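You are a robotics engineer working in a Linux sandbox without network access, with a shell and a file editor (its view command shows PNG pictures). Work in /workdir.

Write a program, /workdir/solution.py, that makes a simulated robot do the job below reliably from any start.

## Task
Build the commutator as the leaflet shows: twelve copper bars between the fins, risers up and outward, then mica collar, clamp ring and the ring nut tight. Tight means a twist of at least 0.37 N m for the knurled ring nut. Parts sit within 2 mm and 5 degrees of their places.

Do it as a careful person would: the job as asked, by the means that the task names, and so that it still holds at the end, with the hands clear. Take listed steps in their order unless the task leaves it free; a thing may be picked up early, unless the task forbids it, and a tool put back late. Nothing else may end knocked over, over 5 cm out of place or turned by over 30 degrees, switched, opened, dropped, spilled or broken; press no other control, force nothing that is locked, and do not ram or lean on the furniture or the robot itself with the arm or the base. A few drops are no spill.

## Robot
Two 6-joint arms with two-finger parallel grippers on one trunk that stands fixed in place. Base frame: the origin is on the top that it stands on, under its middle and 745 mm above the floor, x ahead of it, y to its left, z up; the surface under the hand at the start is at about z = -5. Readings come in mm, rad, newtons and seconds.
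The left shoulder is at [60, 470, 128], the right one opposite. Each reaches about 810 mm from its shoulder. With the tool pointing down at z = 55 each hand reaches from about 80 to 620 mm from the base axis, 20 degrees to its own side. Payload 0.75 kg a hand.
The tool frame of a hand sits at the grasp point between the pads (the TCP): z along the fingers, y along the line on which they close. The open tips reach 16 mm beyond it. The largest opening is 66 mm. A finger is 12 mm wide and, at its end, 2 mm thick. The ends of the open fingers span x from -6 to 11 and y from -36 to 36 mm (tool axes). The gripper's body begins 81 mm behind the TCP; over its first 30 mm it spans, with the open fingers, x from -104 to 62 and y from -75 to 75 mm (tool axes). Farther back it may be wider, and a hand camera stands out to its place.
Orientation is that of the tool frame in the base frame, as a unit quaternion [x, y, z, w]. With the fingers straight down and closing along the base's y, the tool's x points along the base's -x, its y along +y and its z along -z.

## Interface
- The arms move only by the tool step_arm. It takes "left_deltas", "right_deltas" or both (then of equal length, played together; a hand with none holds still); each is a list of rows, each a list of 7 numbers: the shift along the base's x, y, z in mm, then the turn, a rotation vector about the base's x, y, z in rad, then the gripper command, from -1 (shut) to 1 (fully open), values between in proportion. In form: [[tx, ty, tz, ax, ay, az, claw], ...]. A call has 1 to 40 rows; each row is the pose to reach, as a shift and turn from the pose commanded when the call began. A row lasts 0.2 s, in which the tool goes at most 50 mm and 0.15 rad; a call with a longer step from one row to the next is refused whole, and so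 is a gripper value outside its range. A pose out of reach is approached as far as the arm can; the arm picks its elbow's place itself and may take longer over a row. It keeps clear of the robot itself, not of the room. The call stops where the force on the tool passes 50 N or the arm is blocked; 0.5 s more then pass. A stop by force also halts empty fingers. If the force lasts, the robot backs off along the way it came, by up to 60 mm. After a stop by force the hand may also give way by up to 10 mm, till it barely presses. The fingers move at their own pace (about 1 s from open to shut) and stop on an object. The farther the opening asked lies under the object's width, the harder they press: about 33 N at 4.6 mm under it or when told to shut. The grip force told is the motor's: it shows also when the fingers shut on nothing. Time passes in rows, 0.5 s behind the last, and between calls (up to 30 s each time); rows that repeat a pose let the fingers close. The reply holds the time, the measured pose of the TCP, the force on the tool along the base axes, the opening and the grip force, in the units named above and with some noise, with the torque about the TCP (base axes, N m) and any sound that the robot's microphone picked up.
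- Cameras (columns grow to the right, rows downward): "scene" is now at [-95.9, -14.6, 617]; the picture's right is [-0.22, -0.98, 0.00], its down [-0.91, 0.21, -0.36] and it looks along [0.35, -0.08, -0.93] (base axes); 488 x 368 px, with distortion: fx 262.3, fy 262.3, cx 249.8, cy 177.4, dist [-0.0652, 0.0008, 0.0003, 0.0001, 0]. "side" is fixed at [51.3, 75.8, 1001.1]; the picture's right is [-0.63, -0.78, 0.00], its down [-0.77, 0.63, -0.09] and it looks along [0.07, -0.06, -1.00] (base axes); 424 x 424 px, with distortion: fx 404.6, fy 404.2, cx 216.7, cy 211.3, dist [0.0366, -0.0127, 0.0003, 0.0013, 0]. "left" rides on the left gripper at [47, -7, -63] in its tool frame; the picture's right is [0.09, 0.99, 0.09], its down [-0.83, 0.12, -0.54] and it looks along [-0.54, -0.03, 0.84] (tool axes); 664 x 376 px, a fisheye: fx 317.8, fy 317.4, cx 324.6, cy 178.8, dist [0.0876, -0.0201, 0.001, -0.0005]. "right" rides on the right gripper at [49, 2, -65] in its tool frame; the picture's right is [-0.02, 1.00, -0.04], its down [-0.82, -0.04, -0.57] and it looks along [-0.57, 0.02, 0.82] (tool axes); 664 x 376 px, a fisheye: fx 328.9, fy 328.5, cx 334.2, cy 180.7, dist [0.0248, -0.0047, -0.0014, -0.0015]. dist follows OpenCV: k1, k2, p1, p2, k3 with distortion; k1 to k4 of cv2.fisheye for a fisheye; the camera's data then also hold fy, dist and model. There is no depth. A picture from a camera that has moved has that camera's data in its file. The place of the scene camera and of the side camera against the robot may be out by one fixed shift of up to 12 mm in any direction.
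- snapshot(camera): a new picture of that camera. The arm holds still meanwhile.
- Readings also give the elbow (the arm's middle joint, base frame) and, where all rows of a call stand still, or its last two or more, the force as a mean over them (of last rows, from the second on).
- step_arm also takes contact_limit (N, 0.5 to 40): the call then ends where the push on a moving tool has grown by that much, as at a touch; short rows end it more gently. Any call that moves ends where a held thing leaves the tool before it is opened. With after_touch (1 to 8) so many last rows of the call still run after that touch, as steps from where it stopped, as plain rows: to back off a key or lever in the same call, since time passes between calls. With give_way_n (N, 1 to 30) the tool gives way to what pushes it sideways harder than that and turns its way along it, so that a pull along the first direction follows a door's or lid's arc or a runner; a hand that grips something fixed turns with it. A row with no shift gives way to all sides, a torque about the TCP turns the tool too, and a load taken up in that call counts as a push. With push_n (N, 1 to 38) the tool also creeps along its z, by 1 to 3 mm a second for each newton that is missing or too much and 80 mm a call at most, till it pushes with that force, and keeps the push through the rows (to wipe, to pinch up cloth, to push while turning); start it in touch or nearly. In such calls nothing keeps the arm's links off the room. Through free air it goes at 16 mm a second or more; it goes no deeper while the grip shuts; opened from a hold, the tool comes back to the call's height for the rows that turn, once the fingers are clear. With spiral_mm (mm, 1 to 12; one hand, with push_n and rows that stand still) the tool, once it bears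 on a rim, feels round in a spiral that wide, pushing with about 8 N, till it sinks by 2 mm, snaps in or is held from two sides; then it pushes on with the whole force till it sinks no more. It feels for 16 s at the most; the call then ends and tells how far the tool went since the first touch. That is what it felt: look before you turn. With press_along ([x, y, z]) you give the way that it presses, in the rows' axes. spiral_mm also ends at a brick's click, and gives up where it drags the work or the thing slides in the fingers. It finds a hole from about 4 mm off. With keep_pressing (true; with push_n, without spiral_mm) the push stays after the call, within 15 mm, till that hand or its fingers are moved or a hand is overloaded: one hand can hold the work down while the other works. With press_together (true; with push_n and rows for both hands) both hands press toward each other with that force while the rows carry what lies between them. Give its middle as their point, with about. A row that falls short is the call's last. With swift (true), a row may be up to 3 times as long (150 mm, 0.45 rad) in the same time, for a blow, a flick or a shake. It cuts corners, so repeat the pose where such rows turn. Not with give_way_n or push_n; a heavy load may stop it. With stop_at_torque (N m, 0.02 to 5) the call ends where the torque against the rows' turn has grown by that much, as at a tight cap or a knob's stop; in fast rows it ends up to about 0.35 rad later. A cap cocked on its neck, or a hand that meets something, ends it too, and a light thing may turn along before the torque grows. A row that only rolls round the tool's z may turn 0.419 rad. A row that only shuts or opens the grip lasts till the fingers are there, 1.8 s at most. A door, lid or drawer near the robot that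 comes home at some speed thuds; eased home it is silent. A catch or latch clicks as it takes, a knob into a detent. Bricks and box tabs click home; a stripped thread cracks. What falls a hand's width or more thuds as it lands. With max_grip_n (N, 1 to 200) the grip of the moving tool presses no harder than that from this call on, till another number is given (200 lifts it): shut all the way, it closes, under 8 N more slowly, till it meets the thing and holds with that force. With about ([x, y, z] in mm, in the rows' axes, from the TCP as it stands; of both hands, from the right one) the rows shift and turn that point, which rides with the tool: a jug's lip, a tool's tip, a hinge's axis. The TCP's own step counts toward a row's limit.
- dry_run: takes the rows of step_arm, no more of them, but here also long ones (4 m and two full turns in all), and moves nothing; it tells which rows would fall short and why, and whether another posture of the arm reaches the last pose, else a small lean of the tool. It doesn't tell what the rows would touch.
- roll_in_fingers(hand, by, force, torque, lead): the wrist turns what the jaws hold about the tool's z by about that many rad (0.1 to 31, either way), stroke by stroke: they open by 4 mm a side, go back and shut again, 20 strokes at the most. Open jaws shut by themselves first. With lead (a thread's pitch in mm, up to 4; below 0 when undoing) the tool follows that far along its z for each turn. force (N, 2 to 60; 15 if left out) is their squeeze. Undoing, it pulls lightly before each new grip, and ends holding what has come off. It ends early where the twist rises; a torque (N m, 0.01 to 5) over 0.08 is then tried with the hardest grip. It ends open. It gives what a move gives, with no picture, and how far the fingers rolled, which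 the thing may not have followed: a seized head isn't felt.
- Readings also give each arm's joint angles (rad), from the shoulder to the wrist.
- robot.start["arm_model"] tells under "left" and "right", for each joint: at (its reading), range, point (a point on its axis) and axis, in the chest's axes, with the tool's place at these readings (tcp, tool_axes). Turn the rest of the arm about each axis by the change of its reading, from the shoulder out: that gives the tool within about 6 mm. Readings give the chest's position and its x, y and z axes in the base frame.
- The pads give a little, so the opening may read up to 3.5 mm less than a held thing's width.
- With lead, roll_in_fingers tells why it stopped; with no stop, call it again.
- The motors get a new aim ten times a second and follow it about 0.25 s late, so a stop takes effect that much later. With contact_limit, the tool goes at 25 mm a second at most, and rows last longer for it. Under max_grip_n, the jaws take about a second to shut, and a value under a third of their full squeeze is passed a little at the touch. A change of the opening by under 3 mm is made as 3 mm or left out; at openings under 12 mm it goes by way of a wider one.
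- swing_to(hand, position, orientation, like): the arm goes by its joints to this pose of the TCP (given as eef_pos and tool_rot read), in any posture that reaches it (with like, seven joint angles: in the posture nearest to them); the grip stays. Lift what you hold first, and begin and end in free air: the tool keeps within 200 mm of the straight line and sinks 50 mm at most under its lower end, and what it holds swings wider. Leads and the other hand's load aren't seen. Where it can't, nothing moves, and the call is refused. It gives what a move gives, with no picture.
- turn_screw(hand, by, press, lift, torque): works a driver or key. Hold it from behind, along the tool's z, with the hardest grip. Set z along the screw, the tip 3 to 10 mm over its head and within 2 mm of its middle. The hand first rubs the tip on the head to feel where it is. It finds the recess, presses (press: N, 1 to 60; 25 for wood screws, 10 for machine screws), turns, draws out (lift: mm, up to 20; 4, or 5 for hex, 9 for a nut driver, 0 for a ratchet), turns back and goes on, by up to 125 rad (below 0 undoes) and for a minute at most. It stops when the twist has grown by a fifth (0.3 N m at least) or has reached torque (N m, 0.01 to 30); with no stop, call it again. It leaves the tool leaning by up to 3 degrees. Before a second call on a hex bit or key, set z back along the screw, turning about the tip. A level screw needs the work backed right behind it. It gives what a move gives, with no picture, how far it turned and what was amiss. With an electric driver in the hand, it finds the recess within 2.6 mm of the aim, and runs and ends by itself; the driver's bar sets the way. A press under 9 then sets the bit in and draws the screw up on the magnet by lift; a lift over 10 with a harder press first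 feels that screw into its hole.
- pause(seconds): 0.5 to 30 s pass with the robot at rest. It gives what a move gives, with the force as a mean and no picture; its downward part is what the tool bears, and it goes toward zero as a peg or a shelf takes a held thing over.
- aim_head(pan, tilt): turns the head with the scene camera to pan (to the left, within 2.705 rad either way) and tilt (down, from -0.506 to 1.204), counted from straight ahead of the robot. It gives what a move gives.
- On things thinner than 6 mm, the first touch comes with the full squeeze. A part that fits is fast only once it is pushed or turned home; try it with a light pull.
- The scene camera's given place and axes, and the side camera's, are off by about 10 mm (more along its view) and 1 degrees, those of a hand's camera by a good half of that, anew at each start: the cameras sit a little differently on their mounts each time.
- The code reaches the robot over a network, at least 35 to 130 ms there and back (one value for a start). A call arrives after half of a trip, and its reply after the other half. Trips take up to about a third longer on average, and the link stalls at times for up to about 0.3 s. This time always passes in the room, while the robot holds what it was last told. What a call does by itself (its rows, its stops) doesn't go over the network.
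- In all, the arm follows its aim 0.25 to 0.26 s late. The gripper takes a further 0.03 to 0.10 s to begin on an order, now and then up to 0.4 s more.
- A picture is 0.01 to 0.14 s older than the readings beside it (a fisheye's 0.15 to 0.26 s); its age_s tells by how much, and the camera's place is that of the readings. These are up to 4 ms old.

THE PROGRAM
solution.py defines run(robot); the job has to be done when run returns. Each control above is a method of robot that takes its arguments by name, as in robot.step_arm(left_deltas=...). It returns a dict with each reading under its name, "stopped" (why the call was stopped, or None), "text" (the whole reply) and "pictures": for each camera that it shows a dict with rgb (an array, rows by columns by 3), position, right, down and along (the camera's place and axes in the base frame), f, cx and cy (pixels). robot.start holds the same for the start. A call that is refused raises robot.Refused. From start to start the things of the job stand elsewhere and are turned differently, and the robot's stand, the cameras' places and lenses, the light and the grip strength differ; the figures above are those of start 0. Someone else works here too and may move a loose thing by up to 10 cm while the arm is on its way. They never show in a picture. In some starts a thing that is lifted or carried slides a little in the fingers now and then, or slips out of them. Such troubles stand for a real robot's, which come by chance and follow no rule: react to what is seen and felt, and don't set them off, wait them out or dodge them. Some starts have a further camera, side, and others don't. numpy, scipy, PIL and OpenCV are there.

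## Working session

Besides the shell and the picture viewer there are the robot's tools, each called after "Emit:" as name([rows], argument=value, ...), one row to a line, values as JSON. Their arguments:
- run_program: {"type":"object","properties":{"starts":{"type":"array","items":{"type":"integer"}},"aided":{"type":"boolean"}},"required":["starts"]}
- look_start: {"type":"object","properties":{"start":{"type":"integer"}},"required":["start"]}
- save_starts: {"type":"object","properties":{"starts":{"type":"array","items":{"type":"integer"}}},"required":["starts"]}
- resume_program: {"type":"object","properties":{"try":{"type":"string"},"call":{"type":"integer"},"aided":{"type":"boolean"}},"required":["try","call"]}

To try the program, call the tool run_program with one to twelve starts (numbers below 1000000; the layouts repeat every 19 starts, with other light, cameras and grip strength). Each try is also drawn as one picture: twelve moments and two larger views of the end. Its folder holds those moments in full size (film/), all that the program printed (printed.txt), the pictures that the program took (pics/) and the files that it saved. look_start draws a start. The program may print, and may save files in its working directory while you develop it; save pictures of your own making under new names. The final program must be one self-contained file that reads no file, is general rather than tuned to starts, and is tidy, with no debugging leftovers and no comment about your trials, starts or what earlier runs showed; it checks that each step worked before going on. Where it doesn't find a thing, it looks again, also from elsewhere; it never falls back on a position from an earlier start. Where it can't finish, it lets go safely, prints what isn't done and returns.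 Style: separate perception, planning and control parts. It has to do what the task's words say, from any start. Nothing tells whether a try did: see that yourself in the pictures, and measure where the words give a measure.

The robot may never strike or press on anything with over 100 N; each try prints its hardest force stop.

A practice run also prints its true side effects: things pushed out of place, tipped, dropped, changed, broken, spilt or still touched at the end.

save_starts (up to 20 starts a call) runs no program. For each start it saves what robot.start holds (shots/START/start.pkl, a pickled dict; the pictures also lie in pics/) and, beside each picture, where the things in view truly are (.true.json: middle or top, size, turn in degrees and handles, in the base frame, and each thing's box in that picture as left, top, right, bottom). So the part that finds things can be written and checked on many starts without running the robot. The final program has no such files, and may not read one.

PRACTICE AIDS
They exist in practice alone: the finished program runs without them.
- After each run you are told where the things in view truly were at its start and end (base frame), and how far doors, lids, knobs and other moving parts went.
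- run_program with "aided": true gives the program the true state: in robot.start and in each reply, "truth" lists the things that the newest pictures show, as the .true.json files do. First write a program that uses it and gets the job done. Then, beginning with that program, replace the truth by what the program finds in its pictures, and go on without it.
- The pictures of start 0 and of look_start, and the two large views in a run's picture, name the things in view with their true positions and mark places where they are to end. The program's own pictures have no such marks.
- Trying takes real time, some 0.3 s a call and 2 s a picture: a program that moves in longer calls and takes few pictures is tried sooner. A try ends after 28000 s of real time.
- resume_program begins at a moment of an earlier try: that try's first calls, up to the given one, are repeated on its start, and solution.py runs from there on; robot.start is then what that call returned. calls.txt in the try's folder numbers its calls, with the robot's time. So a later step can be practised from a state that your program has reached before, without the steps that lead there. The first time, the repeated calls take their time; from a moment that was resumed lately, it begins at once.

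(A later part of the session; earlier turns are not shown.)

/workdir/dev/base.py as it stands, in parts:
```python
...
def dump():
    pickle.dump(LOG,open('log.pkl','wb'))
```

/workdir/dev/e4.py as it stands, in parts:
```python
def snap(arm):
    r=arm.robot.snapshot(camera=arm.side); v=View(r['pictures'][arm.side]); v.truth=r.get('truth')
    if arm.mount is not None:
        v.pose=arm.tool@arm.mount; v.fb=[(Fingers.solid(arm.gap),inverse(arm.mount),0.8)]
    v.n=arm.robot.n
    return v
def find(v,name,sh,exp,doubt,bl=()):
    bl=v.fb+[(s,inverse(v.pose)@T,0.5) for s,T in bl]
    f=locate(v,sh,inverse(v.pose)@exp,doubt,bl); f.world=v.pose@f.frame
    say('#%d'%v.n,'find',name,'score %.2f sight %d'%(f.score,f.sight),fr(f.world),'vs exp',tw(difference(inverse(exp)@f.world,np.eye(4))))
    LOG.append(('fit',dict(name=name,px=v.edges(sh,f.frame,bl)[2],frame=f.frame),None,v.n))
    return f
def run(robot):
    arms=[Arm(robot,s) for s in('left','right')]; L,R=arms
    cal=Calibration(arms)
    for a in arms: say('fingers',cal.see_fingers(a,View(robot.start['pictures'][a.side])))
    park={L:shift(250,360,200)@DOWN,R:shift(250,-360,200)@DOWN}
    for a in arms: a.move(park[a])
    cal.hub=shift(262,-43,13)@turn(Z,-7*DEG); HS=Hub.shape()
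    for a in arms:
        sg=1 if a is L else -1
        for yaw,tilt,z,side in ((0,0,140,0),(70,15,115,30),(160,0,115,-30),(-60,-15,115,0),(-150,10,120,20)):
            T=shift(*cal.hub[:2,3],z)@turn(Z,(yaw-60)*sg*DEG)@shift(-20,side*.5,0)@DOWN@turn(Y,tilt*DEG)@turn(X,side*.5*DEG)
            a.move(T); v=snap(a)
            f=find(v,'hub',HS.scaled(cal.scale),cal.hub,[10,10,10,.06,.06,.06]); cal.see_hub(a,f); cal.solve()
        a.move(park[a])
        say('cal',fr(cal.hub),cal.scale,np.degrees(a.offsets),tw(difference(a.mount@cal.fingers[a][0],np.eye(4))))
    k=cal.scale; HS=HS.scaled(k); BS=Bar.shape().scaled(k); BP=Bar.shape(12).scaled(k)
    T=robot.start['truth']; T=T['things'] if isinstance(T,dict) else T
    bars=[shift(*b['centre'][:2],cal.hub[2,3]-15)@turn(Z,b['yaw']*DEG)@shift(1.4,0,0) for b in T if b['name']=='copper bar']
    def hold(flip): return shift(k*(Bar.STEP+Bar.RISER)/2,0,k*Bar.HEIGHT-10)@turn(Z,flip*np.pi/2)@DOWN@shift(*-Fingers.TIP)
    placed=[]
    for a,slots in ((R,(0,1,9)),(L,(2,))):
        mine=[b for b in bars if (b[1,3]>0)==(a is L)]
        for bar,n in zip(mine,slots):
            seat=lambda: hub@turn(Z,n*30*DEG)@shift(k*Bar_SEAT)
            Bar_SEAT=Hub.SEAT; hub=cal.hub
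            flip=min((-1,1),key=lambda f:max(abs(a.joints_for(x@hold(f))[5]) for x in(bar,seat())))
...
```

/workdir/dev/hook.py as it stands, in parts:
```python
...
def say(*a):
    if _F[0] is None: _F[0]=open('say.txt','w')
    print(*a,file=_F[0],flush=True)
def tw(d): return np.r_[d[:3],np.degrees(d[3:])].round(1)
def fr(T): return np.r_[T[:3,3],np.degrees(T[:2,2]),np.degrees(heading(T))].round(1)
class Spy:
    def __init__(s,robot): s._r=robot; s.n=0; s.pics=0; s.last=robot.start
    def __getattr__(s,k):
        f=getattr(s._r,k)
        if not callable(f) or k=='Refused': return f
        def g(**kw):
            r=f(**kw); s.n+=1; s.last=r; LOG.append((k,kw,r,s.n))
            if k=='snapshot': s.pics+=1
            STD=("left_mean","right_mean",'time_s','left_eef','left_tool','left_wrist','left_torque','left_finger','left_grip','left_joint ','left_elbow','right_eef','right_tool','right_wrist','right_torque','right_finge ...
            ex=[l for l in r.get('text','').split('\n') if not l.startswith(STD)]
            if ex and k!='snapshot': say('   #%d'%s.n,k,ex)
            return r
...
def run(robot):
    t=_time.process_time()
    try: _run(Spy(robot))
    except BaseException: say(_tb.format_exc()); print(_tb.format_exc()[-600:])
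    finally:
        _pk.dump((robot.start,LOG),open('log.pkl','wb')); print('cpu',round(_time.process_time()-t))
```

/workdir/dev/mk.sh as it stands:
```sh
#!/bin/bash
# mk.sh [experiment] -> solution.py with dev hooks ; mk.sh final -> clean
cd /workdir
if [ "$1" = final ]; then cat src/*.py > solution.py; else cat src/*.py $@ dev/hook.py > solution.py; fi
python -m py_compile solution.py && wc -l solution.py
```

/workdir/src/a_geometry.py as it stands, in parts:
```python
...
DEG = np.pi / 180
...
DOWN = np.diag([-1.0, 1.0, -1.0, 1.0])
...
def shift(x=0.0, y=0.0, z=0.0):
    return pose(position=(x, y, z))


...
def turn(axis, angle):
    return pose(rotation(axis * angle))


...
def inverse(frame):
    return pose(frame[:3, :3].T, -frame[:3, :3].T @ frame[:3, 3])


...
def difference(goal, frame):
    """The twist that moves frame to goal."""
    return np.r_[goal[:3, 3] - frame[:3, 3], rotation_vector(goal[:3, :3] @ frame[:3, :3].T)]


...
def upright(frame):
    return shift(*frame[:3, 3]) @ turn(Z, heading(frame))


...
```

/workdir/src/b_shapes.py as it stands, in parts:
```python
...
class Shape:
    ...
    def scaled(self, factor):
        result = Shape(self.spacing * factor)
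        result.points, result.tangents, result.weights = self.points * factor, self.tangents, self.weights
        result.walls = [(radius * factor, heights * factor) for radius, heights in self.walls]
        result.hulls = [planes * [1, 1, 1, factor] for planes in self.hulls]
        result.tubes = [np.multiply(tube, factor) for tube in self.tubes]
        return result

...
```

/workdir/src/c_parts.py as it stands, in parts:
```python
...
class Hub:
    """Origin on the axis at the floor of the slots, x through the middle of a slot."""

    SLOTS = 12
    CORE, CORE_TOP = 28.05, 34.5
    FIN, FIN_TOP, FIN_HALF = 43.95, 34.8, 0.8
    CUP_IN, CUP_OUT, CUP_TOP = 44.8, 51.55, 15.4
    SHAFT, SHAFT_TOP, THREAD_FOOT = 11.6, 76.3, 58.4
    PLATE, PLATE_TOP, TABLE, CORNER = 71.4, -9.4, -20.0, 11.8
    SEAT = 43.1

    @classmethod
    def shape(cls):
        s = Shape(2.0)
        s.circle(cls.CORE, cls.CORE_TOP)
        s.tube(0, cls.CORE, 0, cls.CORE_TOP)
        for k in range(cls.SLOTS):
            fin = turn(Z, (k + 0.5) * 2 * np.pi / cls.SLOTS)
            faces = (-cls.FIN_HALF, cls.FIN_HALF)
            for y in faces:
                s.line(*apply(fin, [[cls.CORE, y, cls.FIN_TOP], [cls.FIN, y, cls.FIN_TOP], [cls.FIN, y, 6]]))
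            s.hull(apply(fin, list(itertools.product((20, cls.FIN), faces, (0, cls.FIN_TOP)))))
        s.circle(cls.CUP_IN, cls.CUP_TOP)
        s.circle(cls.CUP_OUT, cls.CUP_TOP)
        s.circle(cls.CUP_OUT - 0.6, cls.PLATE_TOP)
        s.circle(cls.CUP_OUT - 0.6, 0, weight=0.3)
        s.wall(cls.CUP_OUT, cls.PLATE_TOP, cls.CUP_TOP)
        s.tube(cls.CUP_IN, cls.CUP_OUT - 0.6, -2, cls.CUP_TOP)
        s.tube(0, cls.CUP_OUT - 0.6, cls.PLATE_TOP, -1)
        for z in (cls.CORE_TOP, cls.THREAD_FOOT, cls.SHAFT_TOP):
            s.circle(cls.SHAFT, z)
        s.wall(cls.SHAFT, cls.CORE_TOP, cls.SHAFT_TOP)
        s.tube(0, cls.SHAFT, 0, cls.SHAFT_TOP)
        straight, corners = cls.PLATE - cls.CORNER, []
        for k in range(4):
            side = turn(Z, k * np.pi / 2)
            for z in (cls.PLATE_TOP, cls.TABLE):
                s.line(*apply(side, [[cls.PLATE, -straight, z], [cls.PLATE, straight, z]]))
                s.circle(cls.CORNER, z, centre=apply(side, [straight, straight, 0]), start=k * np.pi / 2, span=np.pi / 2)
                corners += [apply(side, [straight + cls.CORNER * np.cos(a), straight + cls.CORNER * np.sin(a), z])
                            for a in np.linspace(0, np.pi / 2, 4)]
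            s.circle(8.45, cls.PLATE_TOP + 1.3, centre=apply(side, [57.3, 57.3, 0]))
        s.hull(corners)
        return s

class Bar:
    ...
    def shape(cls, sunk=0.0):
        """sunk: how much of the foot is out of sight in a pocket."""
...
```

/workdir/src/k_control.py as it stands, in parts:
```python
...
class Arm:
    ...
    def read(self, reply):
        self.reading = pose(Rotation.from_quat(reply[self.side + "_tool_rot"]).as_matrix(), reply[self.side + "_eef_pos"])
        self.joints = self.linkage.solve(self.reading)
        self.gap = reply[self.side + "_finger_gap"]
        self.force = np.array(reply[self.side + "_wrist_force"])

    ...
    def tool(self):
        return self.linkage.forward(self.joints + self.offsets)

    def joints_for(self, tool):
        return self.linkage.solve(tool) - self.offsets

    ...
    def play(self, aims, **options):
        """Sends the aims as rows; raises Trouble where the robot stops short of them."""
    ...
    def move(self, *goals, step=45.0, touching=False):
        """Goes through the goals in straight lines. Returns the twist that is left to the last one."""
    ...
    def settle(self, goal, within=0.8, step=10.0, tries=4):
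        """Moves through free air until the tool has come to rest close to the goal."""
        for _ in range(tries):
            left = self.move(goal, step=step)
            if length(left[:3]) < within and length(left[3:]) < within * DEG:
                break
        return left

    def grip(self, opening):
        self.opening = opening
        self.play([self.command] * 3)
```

View /workdir/tmp/a.png

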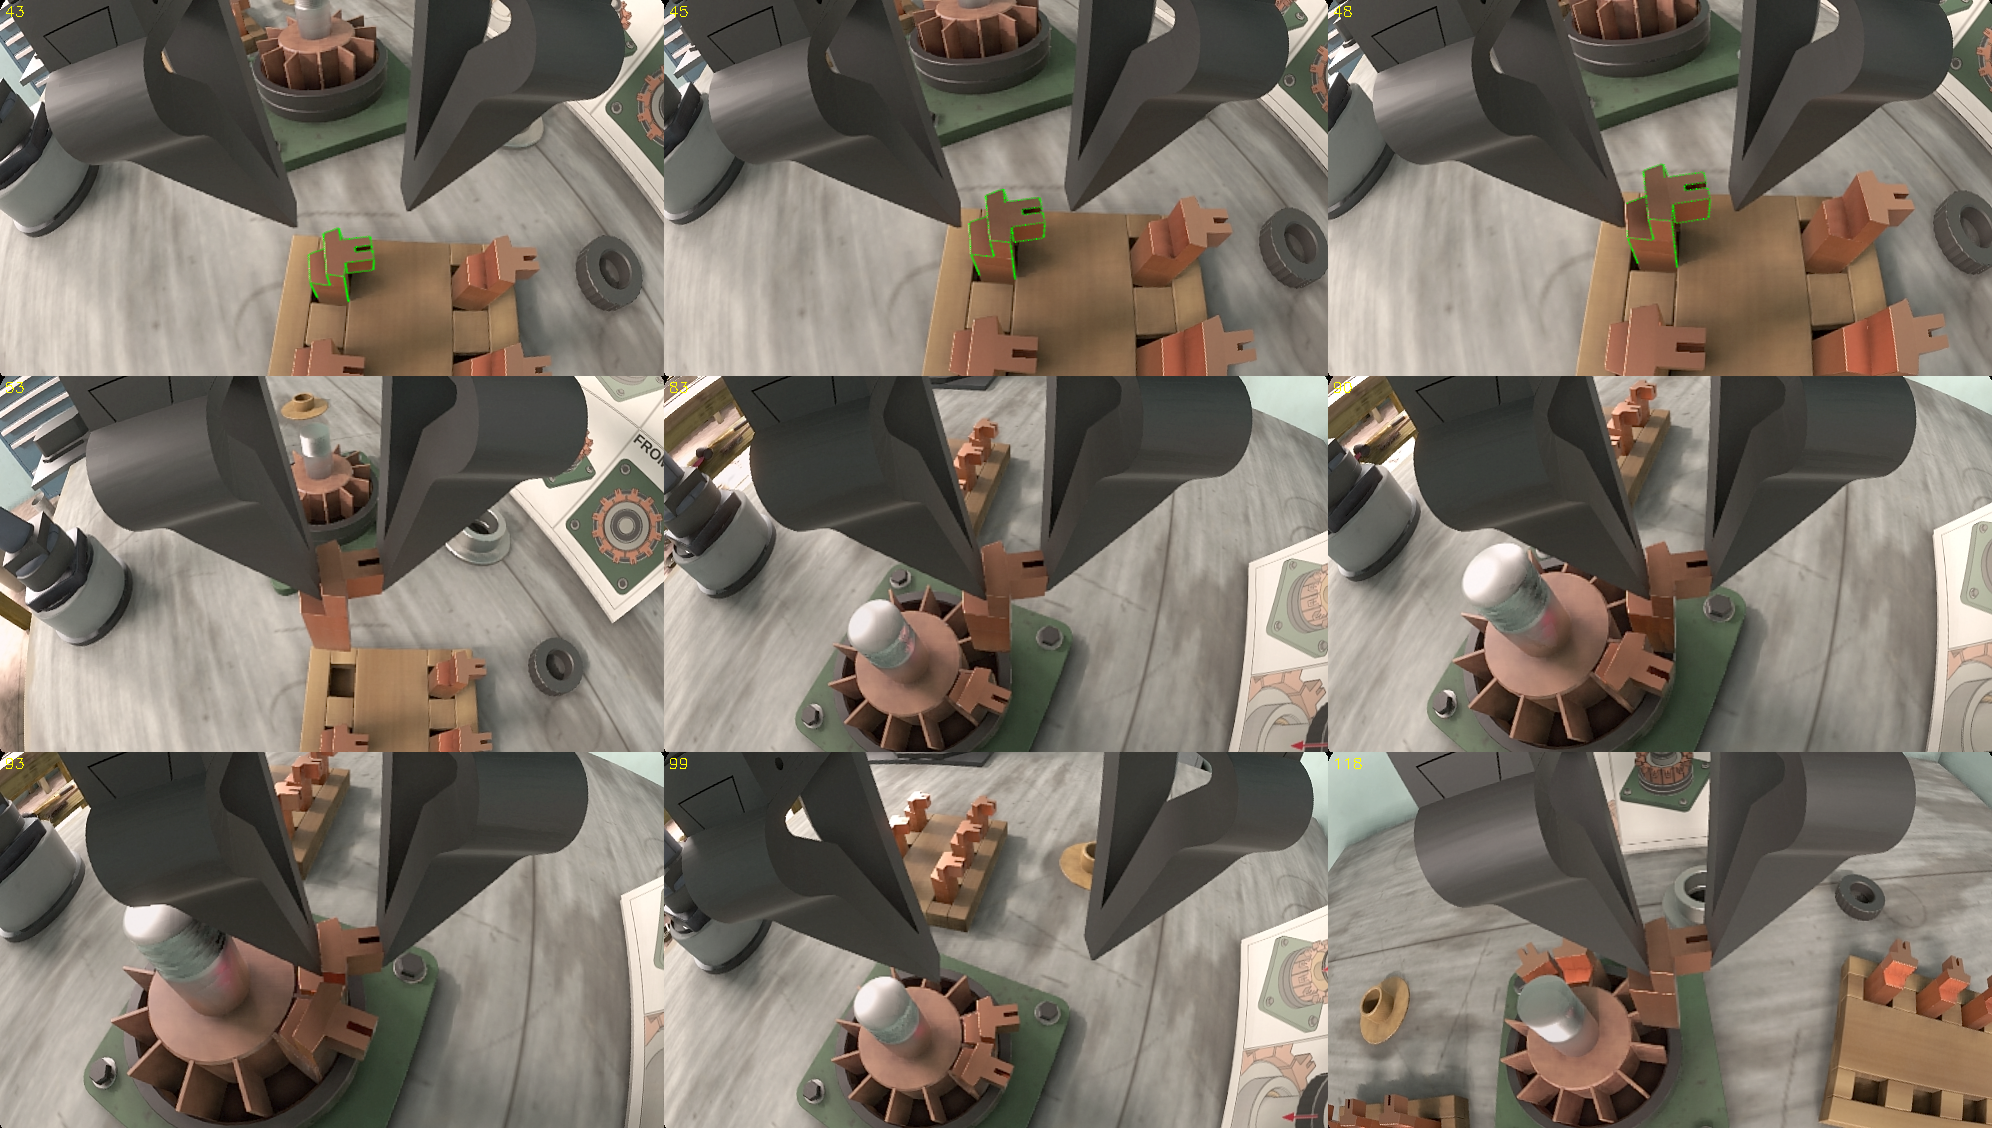

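```bash
cd /workdir && python - <<'E'
p='src/c_parts.py'; s=open(p).read()
s=s.replace('''    CORE, CORE_TOP = 28.05, 34.5
    FIN, FIN_TOP, FIN_HALF = 43.95, 34.8, 0.8
    CUP_IN, CUP_OUT, CUP_TOP = 44.8, 51.55, 15.4
    SHAFT, SHAFT_TOP, THREAD_FOOT = 11.6, 76.3, 58.4
    PLATE, PLATE_TOP, TABLE, CORNER = 71.4, -9.4, -20.0, 11.8
    SEAT = 43.1
''','''    CORE, CORE_TOP = 28.05, 33.35
    FIN, FIN_TOP, FIN_HALF = 43.95, 33.65, 0.8
    CUP_IN, CUP_OUT, CUP_TOP, SEAM = 44.8, 51.55, 14.25, -1.15
    SHAFT, SHAFT_TOP, THREAD_FOOT = 11.6, 75.15, 57.25
    PLATE, PLATE_TOP, PLATE_FOOT, CORNER = 71.4, -10.55, -21.15, 11.8
    TABLE = -23.1
    SEAT = 42.9
''').replace("cls.CUP_OUT - 0.6, 0, weight","cls.CUP_OUT - 0.6, cls.SEAM, weight").replace("(cls.PLATE_TOP, cls.TABLE)","(cls.PLATE_TOP, cls.PLATE_FOOT)")
open(p,'w').write(s)
s=open('dev/e4.py').read()
s=s[:s.index("    bars=[shift")]
s=s.replace("((0,0,140,0),(70,15,115,30),(160,0,115,-30),(-60,-15,115,0),(-150,10,120,20))","((0,0,140,0),(100,10,115,30),(-110,10,120,20))")
s+='''    for a,P,nm in ((L,Collar,'mica collar'),(R,ClampRing,'steel clamp ring'),(R,Nut,'knurled ring nut')):
        S=P.shape().scaled(k); t=[t for t in T if t['name']==nm][0]
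        yaw=turn(Z,(-60 if a is L else 60)*DEG)
        part=shift(*t['centre'][:2],cal.hub[2,3]+Hub.TABLE*k)@yaw
        G=shift(z=k*P.HEIGHT-(10 if P is Nut else 13))@DOWN@shift(0 if P is Nut else -2,0,-16)
        a.opening=66
        a.move(shift(z=130)@part@G,shift(z=50)@part@G)
        part=upright(find(snap(a),nm,S,part,[6,6,6,.02,.02,1e-3]).world)
        a.opening=min(66,2*k*P.NECK+14)
        a.settle(shift(z=18)@part@G,1.5)
        part=upright(find(snap(a),nm,S,part,[2,2,2,.02,.02,1e-3]).world)
        a.settle(part@G,1.2); a.grip(0); say('gap',a.gap)
        a.move(shift(z=125)@part@G)
        hub=cal.hub; top=lambda:shift(*hub[:3,3])@yaw@shift(z=k*Hub.SHAFT_TOP)
        a.move(shift(z=25)@top()@shift(-70,0,0)@G)
        v=snap(a); f=find(v,'held',S,a.tool@inverse(G),[2,2,2,.04,.04,1e-3]); G=inverse(f.world)@a.tool
        hub=find(v,'hub',HS,hub,[3,3,3,.02,.02,.02],[(S,f.world)]).world
        a.move(shift(z=25)@top()@G); a.settle(shift(z=5)@top()@G)
        v=snap(a); f=find(v,'held',S,a.tool@inverse(G),[2,2,2,.04,.04,1e-3]); G=inverse(f.world)@a.tool
        find(v,'hub',HS,hub,[3,3,3,.02,.02,.02],[(S,f.world)])
        zs={Collar:(-8,-25,-44),ClampRing:(-18,-30,-42),Nut:(-6,)}[P]
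        for z in zs:
            a.move(shift(z=z)@top()@G,step=4,touching=True); say('rel',fr(inverse(top())@a.tool@inverse(G)))
        v=snap(a); f=find(v,'held',S,a.tool@inverse(G),[2,2,2,.04,.04,1e-3],[(HS,hub)]); say('seen rel',fr(inverse(top())@f.world))
        if P is Nut:
            for i in range(5):
                r=robot.roll_in_fingers(hand=a.side,by=6.28 if i<2 else 20,force=20,torque=0.5,lead=1.5); a.read(r)
                say('rel',fr(inverse(top())@a.tool@inverse(G)),a.gap,a.force,a.joints,r['time_s'],r['stopped'])
                robot.pause(seconds=0.5)
                v=snap(a); f=find(v,'nut',S,a.tool@inverse(G),[2,2,5,.04,.04,1e-3],[(HS,hub)]); say('seen rel',fr(inverse(top())@f.world))
            a.command=a.reading; a.opening=a.gap
            for i in range(2): a.grip(a.opening); say('rel',fr(inverse(top())@a.tool@inverse(G)))
        a.grip(2*k*P.NECK+10)
        a.move(shift(z=45)@top()@G,step=10)
        f=find(snap(a),'seated',S,shift(*hub[:3,3])@yaw@shift(z=k*P.SEAT),[2,2,4,.04,.04,1e-3],[(HS,hub)])
        a.move(park[a])
'''
open('dev/e5.py','w').write(s)
E
dev/mk.sh dev/e5.py
```

```text
881 solution.py
```

Emit:
run_program(starts=[6], aided=true)

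```text
start 6: the program ran to its end; ended at 474 s after 109 calls; force stops 0; side effects: wc nut is still touched; picture: runs/008_start6/film.png
truly, at the start (base frame, mm): copper bar middle [164.0, 176.0, 23.0], turned 2.0 degrees; copper bar middle [165.0, 130.0, 23.0], turned 12.0 degrees; copper bar middle [166.0, 86.0, 23.0], turned 2.0 degrees; copper bar middle [233.0, 177.0, 23.0], turned -8.0 degrees; copper bar middle [234.0, 133.0, 23.0], turned 2.0 degrees; copper bar middle [236.0, 88.0, 23.0], turned 2.0 degrees; copper bar middle [201.0, -204.0, 23.0], turned -22.0 degrees; copper bar middle [176.0, -241.0, 23.0], turned -34.0 degrees; copper bar middle [151.0, -278.0, 23.0], turned -34.0 degrees; copper bar middle [258.0, -243.0, 23.0], turned -34.0 degrees; copper bar middle [233.0, -280.0, 23.0], turned -34.0 degrees; copper bar middle [209.0, -317.0, 23.0], turned -34.0 degrees; mica collar middle [351.0, 177.0, 2.0], turned -103.0 degrees; steel clamp ring middle [378.0, -147.0, 4.0], turned -79.0 degrees; knurled ring nut middle [344.0, -287.0, -1.0], turned -64.0 degrees; leaflet middle [562.0, -106.0, 127.0], turned -100.0 degrees
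truly, at the end (base frame, mm): copper bar middle [164.0, 176.0, 23.0], turned 2.0 degrees; copper bar middle [165.0, 130.0, 23.0], turned 12.0 degrees; copper bar middle [166.0, 86.0, 23.0], turned 2.0 degrees; copper bar middle [233.0, 177.0, 23.0], turned -8.0 degrees; copper bar middle [234.0, 133.0, 23.0], turned 2.0 degrees; copper bar middle [236.0, 88.0, 23.0], turned 2.0 degrees; copper bar middle [201.0, -204.0, 23.0], turned -22.0 degrees; copper bar middle [176.0, -241.0, 23.0], turned -34.0 degrees; copper bar middle [151.0, -278.0, 23.0], turned -34.0 degrees; copper bar middle [258.0, -243.0, 23.0], turned -34.0 degrees; copper bar middle [233.0, -280.0, 23.0], turned -34.0 degrees; copper bar middle [209.0, -317.0, 23.0], turned -34.0 degrees; mica collar middle [268.0, -43.0, 60.0], turned -63.0 degrees; steel clamp ring middle [269.0, -43.0, 64.0], turned -27.0 degrees; knurled ring nut middle [268.0, -44.0, 90.0], turned 148.0 degrees; pocket block middle [194.0, 132.0, 1.0], turned -88.0 degrees
step=10)
    ~~~~~~^^^^^^^^^^^^^^^^^^^^^^^^^^^^^
  File "solution.py", line 872, in move
    d=_move(self,*g,**k); say('   #%d'%self.robot.n,self.side[0],'move',g[-1][:3,3].round(1),'left',tw(d),'F',self.force,'gap',self.gap,'T' if k.get('touching') else '')
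  File "solution.py", line 763, in move
    self.play(aims + aims[-1:] * 2)
    ~~~~~~~~~^^^^^^^^^^^^^^^^^^^^^^
  File "solution.py", line 753, in play
    raise Trouble(reply["stopped"] or "a pose is out of reach")
<run_path>.Trouble: stopped in row 16 (right hand): the held thing left the tool; the commanded pose is now the measured one

cpu 5
```

```bash
cd /workdir && cat runs/008*/say.txt | cut -c1-420 | tail -n +20
```

```text
cal [266.5 -46.5  12.6   0.    0.   -7.4] 1.0435122594616313 [-0.35  0.07  0.39 -0.73  0.85  2.6 ] [-0.1  0.   0.   0.  -0.2  0. ]
   #28 l move [352.  175.3  61.4] left [-5.1  0.7 -1.3  0.3  0.4 -0.1] F [ 1.5 -0.4  2.7] gap 65.9 
#29 find mica collar score 0.79 sight 289 [351.2 173.2 -10.4   0.    0.3 -60. ] vs exp [ 3.4 -1.7  1.1 -0.2 -0.3 -0. ]
   #30 l move [352.2 171.4  30.5] left [-1.7 -1.6 -0.4 -0.1 -0.3 -0.3] F [ 0.9 -0.6  3.6] gap 47.0 
   #31 l move [352.2 171.4  30.5] left [-0.6 -1.   0.7 -0.2 -0.1 -0.1] F [ 4.8 -3.1 -1. ] gap 47.0 
#32 find mica collar score 0.80 sight 282 [351.5 173.2 -10.    0.1   0.5 -60. ] vs exp [ 0.2  0.3  0.5 -0.3 -0.3  0. ]
   #33 l move [352.5 171.4  13. ] left [ 0.1  0.1  0.7 -0.  -0.1  0.3] F [0.4 0.7 3.1] gap 47.0 
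gap 31.5
   #35 l move [352.5 171.4 138. ] left [ 1.3 -1.   1.  -0.1 -0.2  0.2] F [ 0.9  0.1 -5.3] gap 31.5 
   #36 l move [232.5  12.4 138.9] left [ 1.5  1.  -2.1  0.3 -0.1  0.4] F [-4.  11.2 -2.2] gap 31.5 
#37 find held score 0.73 sight 256 [229.9  12.9 119.8  -0.2   0.6 -60.4] vs exp [ 0.1 -0.1  1.7  0.1 -0.4 -0. ]
#37 find hub score 0.75 sight 152 [266.5 -46.9  12.6   0.    0.   -7.1] vs exp [ 0.  -0.4 -0.  -0.  -0.   0.2]
   #38 l move [267.6 -48.6 137.2] left [-2.1 -0.6 -0.8  0.1  0.1  0.2] F [-6.8 14.5 -4.5] gap 31.5 
   #39 l move [267.6 -48.6 117.2] left [-0.1 -0.3  6.3 -0.4 -0.1 -0. ] F [  9.6 -18.2   2.5] gap 31.5 
   #40 l move [267.6 -48.6 117.2] left [ 0.1  0.2  0.3 -0.2 -0.2 -0. ] F [-0.5  0.5 -4.4] gap 31.5 
#41 find held score 0.78 sight 256 [266.3 -46.9  95.8   0.4  -0.2 -60. ] vs exp [-0.1  0.1  0.1 -0.2  0.1  0. ]
#41 find hub score 0.74 sight 198 [266.5 -47.2  14.5  -0.1   0.2  -7.4] vs exp [ 0.1 -0.3  1.9 -0.2 -0.1 -0.2]
   #42 l move [267.5 -48.7 104.1] left [-0.7  0.   1.8 -0.4 -0.3 -0.1] F [  8.3 -18.9   1.2] gap 31.5 T
rel [ 0.2  0.6 -9.8  0.5  0.   0.1]
   #43 l move [267.5 -48.7  87.1] left [-0.7  0.5 -5.   0.1 -0.  -0.1] F [  5.8 -15.8   4.7] gap 31.5 T
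rel [  0.9   0.3 -20.   -0.1   0.1   0.1]
   #44 l move [267.5 -48.7  68.1] left [ 0.2 -1.1 -3.   0.1 -0.   0. ] F [-6.2 14.6 -1.9] gap 31.5 T
rel [ -1.    0.3 -41.   -0.1   0.1  -0. ]
#45 find held score 0.77 sight 169 [266.2 -45.9  50.1  -0.2   0.  -60. ] vs exp [-0.  -0.1  0.1  0.2 -0.   0. ]
seen rel [ -1.    0.3 -40.9  -0.1  -0.1  -0. ]
   #47 l move [267.5 -48.7 157.1] left [-0.3  0.2 -2.3  0.3  0.1  0.1] F [-4.2 10.3 -1.6] gap 42.6 
#48 find seated score 0.81 sight 206 [266.5 -46.7  47.1   1.6   0.7 -60. ] vs exp [-0.1  0.1 -0.2 -1.8  0.2 -0. ]
   #50 l move [250. 360. 200.] left [ 1.2 -0.2  0.2  0.3  0.2 -0.3] F [ 4.2 -4.1  1.7] gap 42.6 
   #51 r move [ 379.  -145.3   65.7] left [ 0.2 -0.1 -2.2 -0.3  0.2  0.2] F [1.3 0.9 3.6] gap 65.9 
#52 find steel clamp ring score 0.77 sight 397 [ 375.9 -150.6  -12.2   -0.3   -0.4   60. ] vs exp [-4.2  0.  -0.7 -0.1 -0.5 -0. ]
   #53 r move [ 376.9 -148.9   33. ] left [ 0.1 -0.2  0.7  0.3 -0.3  0.1] F [1.  1.1 2.9] gap 65.9 
#54 find steel clamp ring score 0.77 sight 372 [ 375.8 -150.5  -11.7   -0.    -0.4   60. ] vs exp [ 0.1  0.2  0.5  0.2 -0.4  0. ]
   #55 r move [ 376.8 -148.8   15.5] left [ 0.3  0.2 -1.   0.1 -0.2 -0.1] F [1.4 0.8 3.4] gap 65.9 
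gap 49.0
   #57 r move [ 376.8 -148.8  140.5] left [ 0.2  1.   7.1  0.8 -0.7  0. ] F [-0.6  0.  -6.2] gap 49.0 
   #58 r move [ 232.5 -105.4  143.2] left [-0.4  1.3 -0.6 -0.2  0.3  0.1] F [ 5.1  9.5 -1.3] gap 49.0 
#59 find held score 0.70 sight 335 [ 232.3 -107.9  116.7   -0.5   -0.6   59.9] vs exp [ 0.6 -0.   0.1  0.  -0.5 -0. ]
#59 find hub score 0.62 sight 180 [266.9 -46.2  11.9  -0.2   0.4  -7.6] vs exp [ 0.3  0.3 -0.7 -0.4 -0.3 -0.2]
   #60 r move [267.7 -44.8 142.4] left [ 0.7  1.3  1.7  0.1 -0.1 -0.2] F [ -5.8 -11.   -4.9] gap 49.0 
   #61 r move [267.7 -44.8 122.4] left [-1.  -1.8 -1.8  0.   0.1  0.2] F [0.9 1.3 1.9] gap 49.0 
   #62 r move [267.7 -44.8 122.4] left [-0.3 -0.8  2.3  0.1 -0.  -0.2] F [ 6.4 13.2 -1.9] gap 49.0 
   #63 r move [267.7 -44.8 122.4] left [ 1.1  1.4  1.4  0.7 -0.3 -0.1] F [ 3.2  6.9 -4.2] gap 49.0 
   #64 r move [267.7 -44.8 122.4] left [ 0.4  0.5  0.3  0.1 -0.1 -0. ] F [ 3.9  9.7 -2.2] gap 49.0 
#65 find held score 0.77 sight 335 [266.4 -46.8  94.9   0.3   0.   60. ] vs exp [ 0.   0.1 -0.1  0.2 -0.   0. ]
#65 find hub score 0.67 sight 506 [266.9 -46.5  12.2  -0.1   0.1  -7.4] vs exp [ 0.1 -0.3  0.3  0.3  0.2  0.1]
   #66 r move [267.6 -44.8  99.5] left [-0.5 -0.7 -1.1 -0.2 -0.1 -0.1] F [0.8 0.9 1.1] gap 49.0 T
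rel [  1.    0.1 -16.9  -0.2  -0.2   0.1]
   #67 r move [267.6 -44.8  87.5] left [ 0.   0.  -0.  -0.3 -0.1  0.1] F [0.3 1.  1.6] gap 49.0 T
rel [  0.1   0.1 -30.   -0.2  -0.2  -0.1]
   #68 r move [267.6 -44.8  75.5] left [ 0.3  0.2 -0.5 -0.2 -0.   0.1] F [ 0.3 -0.8  0.5] gap 49.0 T
rel [ -0.2   0.2 -41.6  -0.1  -0.1  -0.1]
#69 find held score 0.76 sight 282 [266.4 -46.7  49.1   0.2   0.5  60. ] vs exp [-0.4 -0.   0.3 -0.2  0.7  0. ]
seen rel [ -0.7   0.1 -41.2   0.5   0.1  -0. ]
   #71 r move [267.6 -44.8 162.5] left [-0.9 -0.1 -6.6 -0.8  0.3 -0. ] F [-2.3 -6.4 -4.6] gap 60.0 
#72 find seated score 0.79 sight 329 [266.4 -47.3  49.3   0.3  -0.   60. ] vs exp [-1.1 -0.1  0.7  0.3  0.1  0. ]
   #73 r move [ 250. -360.  200.] left [ 0.9 -0.7 -1.9 -0.3  0.9 -0.2] F [4.6 3.1 2.9] gap 60.0 
   #74 r move [ 344.  -287.    57.5] left [ 0.7  1.1  2.3  0.2 -0.6  0.3] F [1.6 1.  2.6] gap 65.9 
#75 find knurled ring nut score 0.65 sight 177 [ 341.1 -289.2  -14.4   -0.6   -0.3   60. ] vs exp [-3.4  1.4 -2.9 -0.4 -0.6  0. ]
   #76 r move [ 341.1 -289.2   22.7] left [ 0.1  0.2  1.3 -0.  -0.3  0.2] F [0.6 1.4 3.2] gap 61.0 
#77 find knurled ring nut score 0.69 sight 181 [ 340.9 -289.3  -13.1   -0.2   -0.8   60. ] vs exp [-0.2  0.2  1.3  0.2 -0.8  0. ]
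   #78 r move [ 340.9 -289.3    5.9] left [-0.5 -0.3 -0.8 -0.1 -0.3  0.3] F [1.2 0.6 5.8] gap 61.0 
gap 45.8
   #80 r move [ 340.9 -289.3  130.9] left [-0.9  1.7 -0.3 -0.   0.3  0.2] F [ 0.   0.2 -6.3] gap 45.8 
   #81 r move [ 231.5 -107.1  135.1] left [-0.9  0.8  1.  -0.2  0.1  0.1] F [-4.1 -8.1 -2.3] gap 45.8 
#82 find held score 0.63 sight 173 [ 232.2 -108.4  115.2   -1.1    0.8   59.9] vs exp [-0.6 -0.1  0.2 -1.3  0.3  0. ]
#82 find hub score 0.71 sight 427 [266.7 -46.1  12.1  -0.2  -0.3  -7.4] vs exp [ 0.1  0.4 -0.5  0.4 -0.2 -0.1]
   #83 r move [267.2 -45.9 134.3] left [-1.7  0.4 -1.6  0.2 -0.1  0.2] F [ -5.1 -10.1  -4.1] gap 45.8 
   #84 r move [267.2 -45.9 114.3] left [-0.2 -1.  -0.5 -0.   0.2 -0. ] F [1.6 2.6 3. ] gap 45.8 
   #85 r move [267.2 -45.9 114.3] left [ 0.3  1.   0.8  0.3 -0.2 -0.1] F [ 2.9  6.  -3. ] gap 45.8 
   #86 r move [267.2 -45.9 114.3] left [-0.6 -0.9 -0.5 -0.3  0.1 -0. ] F [ 0.9  0.9 -5.6] gap 45.8 
   #87 r move [267.2 -45.9 114.3] left [ 1.4  0.9  2.8  0.3 -0.  -0.2] F [ 0.8  1.2 -0.9] gap 45.8 
#88 find held score 0.71 sight 171 [265.2 -47.4  92.7   0.2  -0.5  60.1] vs exp [-0.2 -0.   0.   0.6 -0.6 -0. ]
#88 find hub score 0.60 sight 636 [266.7 -46.4  12.3  -0.1   0.1  -7.5] vs exp [ 0.1 -0.2  0.2 -0.4  0.  -0.1]
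   #89 r move [267.2 -45.4 103.3] left [-1.3 -0.3 -1.3 -0.1  0.4 -0.2] F [-0.7 -3.4  0.4] gap 45.8 T
rel [ 1.  -1.1 -4.7 -0.3  0.3  0.2]
#90 find held score 0.70 sight 164 [268.  -45.9  85.9  -0.4   0.1  60.2] vs exp [-0.1  0.   0.1 -0.   0.1  0. ]
seen rel [ 0.9 -1.1 -4.6 -0.1  0.3  0.2]
   #91 roll_in_fingers ['fingers rolled: 2.67', 'strokes: 5']
rel [   3.1    1.3  -26.7    0.8   -2.  -174.6] 65.9 [1.1 4.1 2.3] [1.11 0.47 1.39 0.04 1.27 3.05] 244.5 None
#93 find nut score 0.48 sight 133 [ 267.7  -44.3   64.    -0.5   -1.  -114.6] vs exp [ 1.1  1.2  0.2  2.1  1.8 -0. ]
seen rel [   2.1    0.   -26.5   -1.2   -0.1 -174.6]
   #94 roll_in_fingers ['fingers rolled: 0.052', 'strokes: 3', 'stopped: the arm has no room for the strokes']
rel [   3.7   -4.1  -37.8    1.5   -2.7 -175.7] 60.0 [ 0.7 -0.1  2.4] [1.1  0.49 1.39 0.05 1.26 3.05] 302.0 the arm has no room for the strokes
#96 find nut score 0.48 sight 130 [ 267.   -44.2   63.3    0.7   -1.2 -115.7] vs exp [ 1.8 -5.3 10.3  1.6  2.   0. ]
seen rel [   1.8    0.6  -27.2   -0.6   -1.2 -175.7]
   #97 roll_in_fingers ['fingers rolled: 0.052', 'strokes: 3', 'stopped: the arm has no room for the strokes']
rel [   6.    -1.1  -33.     2.5   -3.5 -175.9] 48.0 [0.  3.3 3.9] [1.1  0.5  1.35 0.07 1.3  3.05] 358.2 the arm has no room for the strokes
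#99 find nut score 0.43 sight 122 [ 269.   -45.3   48.     3.2    1.2 -115.8] vs exp [ 3.8  0.8 -9.6  1.3 -0.3  0. ]
seen rel [   1.9   -1.6  -42.5    2.7   -2.2 -175.8]
   #100 roll_in_fingers ['fingers rolled: 0.052', 'strokes: 3', 'stopped: the arm has no room for the strokes']
rel [   9.3   -3.2  -38.1    3.7   -4.4 -176.6] 58.4 [1.8 0.5 0.8] [1.08 0.53 1.32 0.08 1.32 3.05] 412.2 the arm has no room for the strokes
#102 find nut score 0.37 sight 147 [ 278.   -38.2   60.3    6.4    1.8 -116.5] vs exp [-2.6  2.2  8.3 -0.3 -1.1  0. ]
seen rel [  12.6   -5.8  -30.2    4.8   -4.6 -176.5]
   #103 roll_in_fingers ['fingers rolled: 0.052', 'strokes: 3', 'stopped: the arm has no room for the strokes']
rel [  12.    -2.9  -38.6    5.    -5.2 -176.9] 57.8 [-0.3 -2.4  0.9] [1.08 0.56 1.27 0.1  1.37 3.05] 465.0 the arm has no room for the strokes
#105 find nut score 0.38 sight 149 [ 278.6  -37.1   59.8    7.8    3.2 -116.8] vs exp [-1.   2.2  8.3 -0.  -1.6  0. ]
seen rel [  13.8   -5.8  -30.7    6.7   -5.1 -176.8]
rel [  11.7   -3.4  -38.8    5.1   -5.6 -177.3]
rel [  11.7   -3.7  -38.8    5.1   -5.6 -177.3]
   #109 step_arm ['stopped in row 16 (right hand): the held thing left the tool; the commanded pose is now the measured one']
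Traceback (most recent call last):
  File "solution.py", line 878, in run
    try: _run(Spy(robot))
         ~~~~^^^^^^^^^^^^
  File "solution.py", line 844, in run
    a.move(shift(z=45)@top()@G,step=10)
    ~~~~~~^^^^^^^^^^^^^^^^^^^^^^^^^^^^^
  File "solution.py", line 872, in move
    d=_move(self,*g,**k); say('   #%d'%self.robot.n,self.side[0],'move',g[-1][:3,3].round(1),'left',tw(d),'F',self.force,'gap',self.gap,'T' if k.get('touching') else '')
  File "solution.py", line 763, in move
    self.play(aims + aims[-1:] * 2)
    ~~~~~~~~~^^^^^^^^^^^^^^^^^^^^^^
  File "solution.py", line 753, in play
    raise Trouble(reply["stopped"] or "a pose is out of reach")
<run_path>.Trouble: stopped in row 16 (right hand): the held thing left the tool; the commanded pose is now the measured one
```

```bash
cd /workdir; python dev/show.py 008 3 1 37p 41p 48p 65p 88p 90p 93p 96p 105p; tail -22 runs/008*/calls.txt | cut -c1-200; python - <<'E'
import pickle,glob
st,LOG=pickle.load(open(glob.glob('/workdir/runs/008*/log.pkl')[0],'rb'))
for k,kw,r,n in LOG:
    if n in(89,91) and r: print(k,[x for x in r.keys() if not x.startswith(('left','right'))],r['time_s'],r['right_joint angles'])
E
```

```text
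88 183.2 s snapshot
89 185.1 s step_arm
90 185.1 s snapshot
91 244.5 s roll_in_fingers
92 245.6 s pause
93 245.6 s snapshot
94 302.0 s roll_in_fingers
95 303.1 s pause
96 303.1 s snapshot
97 358.2 s roll_in_fingers
98 359.2 s pause
99 359.3 s snapshot
100 412.2 s roll_in_fingers
101 413.3 s pause
102 413.3 s snapshot
103 465.0 s roll_in_fingers
104 466.1 s pause
105 466.1 s snapshot
106 467.9 s step_arm
107 469.0 s step_arm
108 470.2 s step_arm
109 474.2 s step_arm
step_arm ['stopped', 'text', 'time_s', 'chest position', 'chest axes', 'head pan, tilt', 'truth', 'pictures'] 185.1 [1.117, 0.436, 0.0, 1.361, 0.021, 1.319, 0.014]
roll_in_fingers ['stopped', 'text', 'time_s', 'chest position', 'chest axes', 'head pan, tilt', 'fingers rolled', 'strokes', 'truth', 'pictures'] 244.5 [1.114, 0.466, 0.0, 1.391, 0.038, 1.267, 3.054]
```

View /workdir/tmp/a.png

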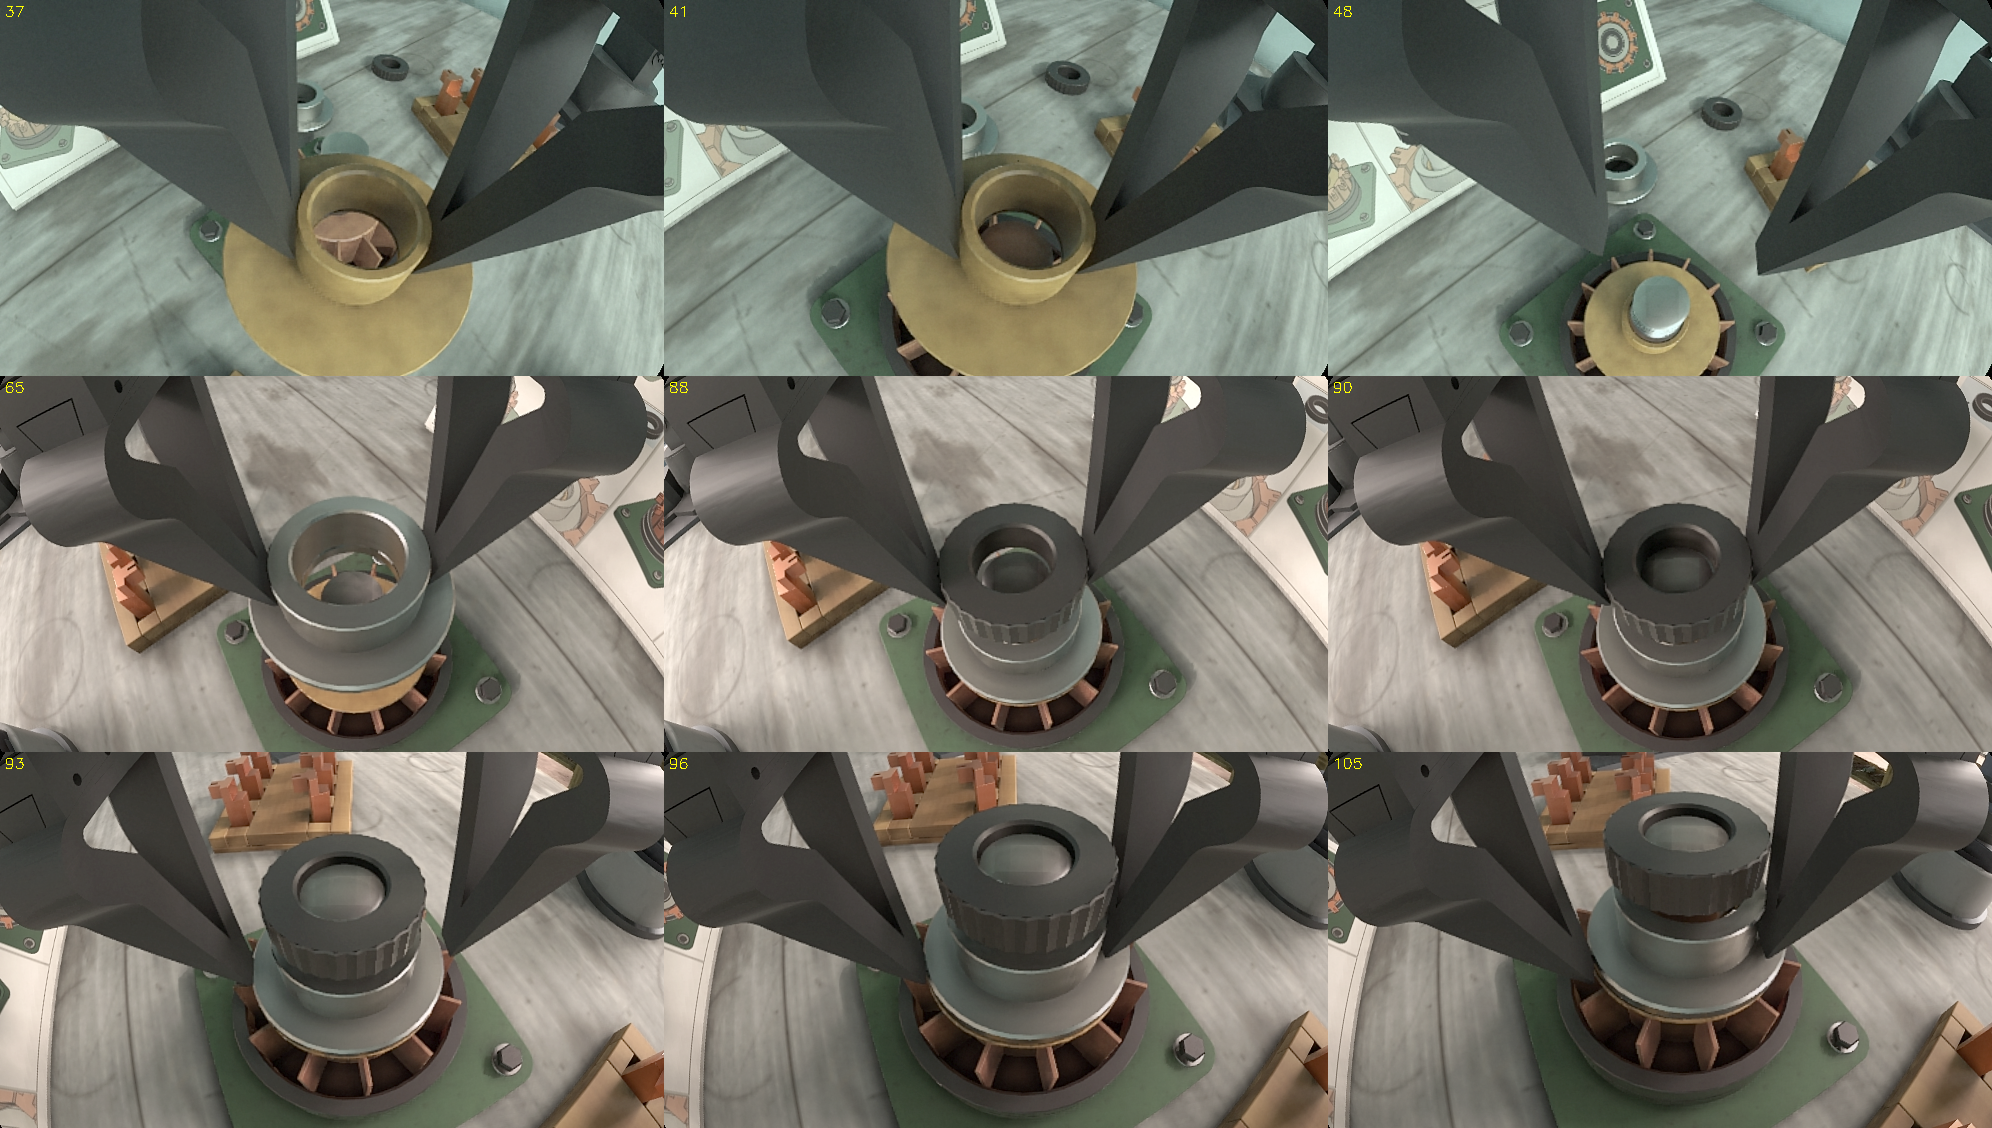

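```bash
cd /workdir && python - <<'E'
p='dev/hook.py'; s=open(p).read()
s=s.replace('''    def __init__(s,robot): s._r=robot; s.n=0; s.pics=0; s.last=robot.start
''','''    def __init__(s,robot):
        s._r=robot; s.n=0; s.pics=0; s.old=[]
        if 'REPLAY' in globals():
            import glob; s.start,log=_pk.load(open(glob.glob('/workdir/runs/%s*/log.pkl'%REPLAY[0])[0],'rb'))
            s.old=[e for e in log if e[2] is not None and e[3]<=REPLAY[1]]
        else: s.start=robot.start
        _F.append(s)
''').replace('''            r=f(**kw); s.n+=1;''','''            if s.n<len(s.old):
                k0,kw0,r,_=s.old[s.n]; assert k0==k,('replay differs',s.n+1,k0,k)
                for key in kw:
                    if key.endswith('deltas') and (key not in kw0 or np.abs(np.subtract(kw[key][-1],kw0[key][-1])).max()>.05): say('   REPLAY MISMATCH',s.n+1)
            else: r=f(**kw)
            s.n+=1;''').replace("_pk.dump((robot.start,LOG)","_pk.dump((_F[1].start,LOG)").replace("'gap',self.gap,'T'","'gap',self.gap,'Tz',self.robot.last[self.side+'_torque'][2],'T'")
open(p,'w').write(s)
s=open('dev/e5.py').read()
a=s.index("            for i in range(5):"); b=s.index("        a.grip(2*k*P.NECK+10)")
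s=s[:a]+'''            for z in (-12,-16):
                a.move(shift(z=z)@top()@G,step=4,touching=True); say('rel',fr(inverse(top())@a.tool@inverse(G)))
            a.move(a.tool,touching=True)
            def rolled(T,q5): return T@turn(Z,q5-a.joints_for(T)[5])
            def tq(): return robot.last['right_torque'][2]
            nut=a.tool@inverse(G); done=False
            for i in range(12):
                a.grip(2*k*P.NECK+12)
                G=shift(z=k*P.HEIGHT-9)@DOWN@shift(0,0,-16)
                a.move(rolled(shift(*hub[:2,3],nut[2,3])@G,-2.6))
                v=snap(a); nut=find(v,'nut',S,shift(*hub[:2,3],nut[2,3]),[2,2,3,.04,.04,1e-3],[(HS,hub)]).world; say('seen rel',fr(inverse(top())@nut))
                a.settle(rolled(shift(*nut[:3,3])@G,-2.5),1.2,tries=2)
                if done: break
                a.opening=0; a.play([a.command]*6,max_grip_n=12); say('gap',a.gap,robot.last['right_grip_force'])
                try:
                    for j in range(2):
                        a.play([a.command@turn(Z,.13*(n+1)) for n in range(20)],stop_at_torque=0.25)
                        say('tq',tq(),a.force,a.gap,'lag',tw(difference(a.command,a.reading)),'rel',fr(inverse(top())@a.tool@inverse(G)))
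                except Trouble as e: say('stop',a.joints[5],tq(),tw(difference(a.command,a.reading))); done=True; a.move(a.tool,touching=True)
                nut=a.tool@inverse(G)
            a.opening=0; a.play([a.command]*6,max_grip_n=200); say('gap',a.gap,robot.last['right_grip_force'])
            for i in range(40):
                a.play([a.command@turn(Z,1*DEG)]*3); say('tq',tq(),np.degrees(a.joints[5]).round(2),tw(difference(a.command,a.reading))[5])
                if abs(tq())>0.75: break
            a.move(a.tool,touching=True)
'''+s[b:]+"REPLAY=('008',90)\n"
open('dev/e6.py','w').write(s)
E
dev/mk.sh dev/e6.py
```

```text
911 solution.py
```

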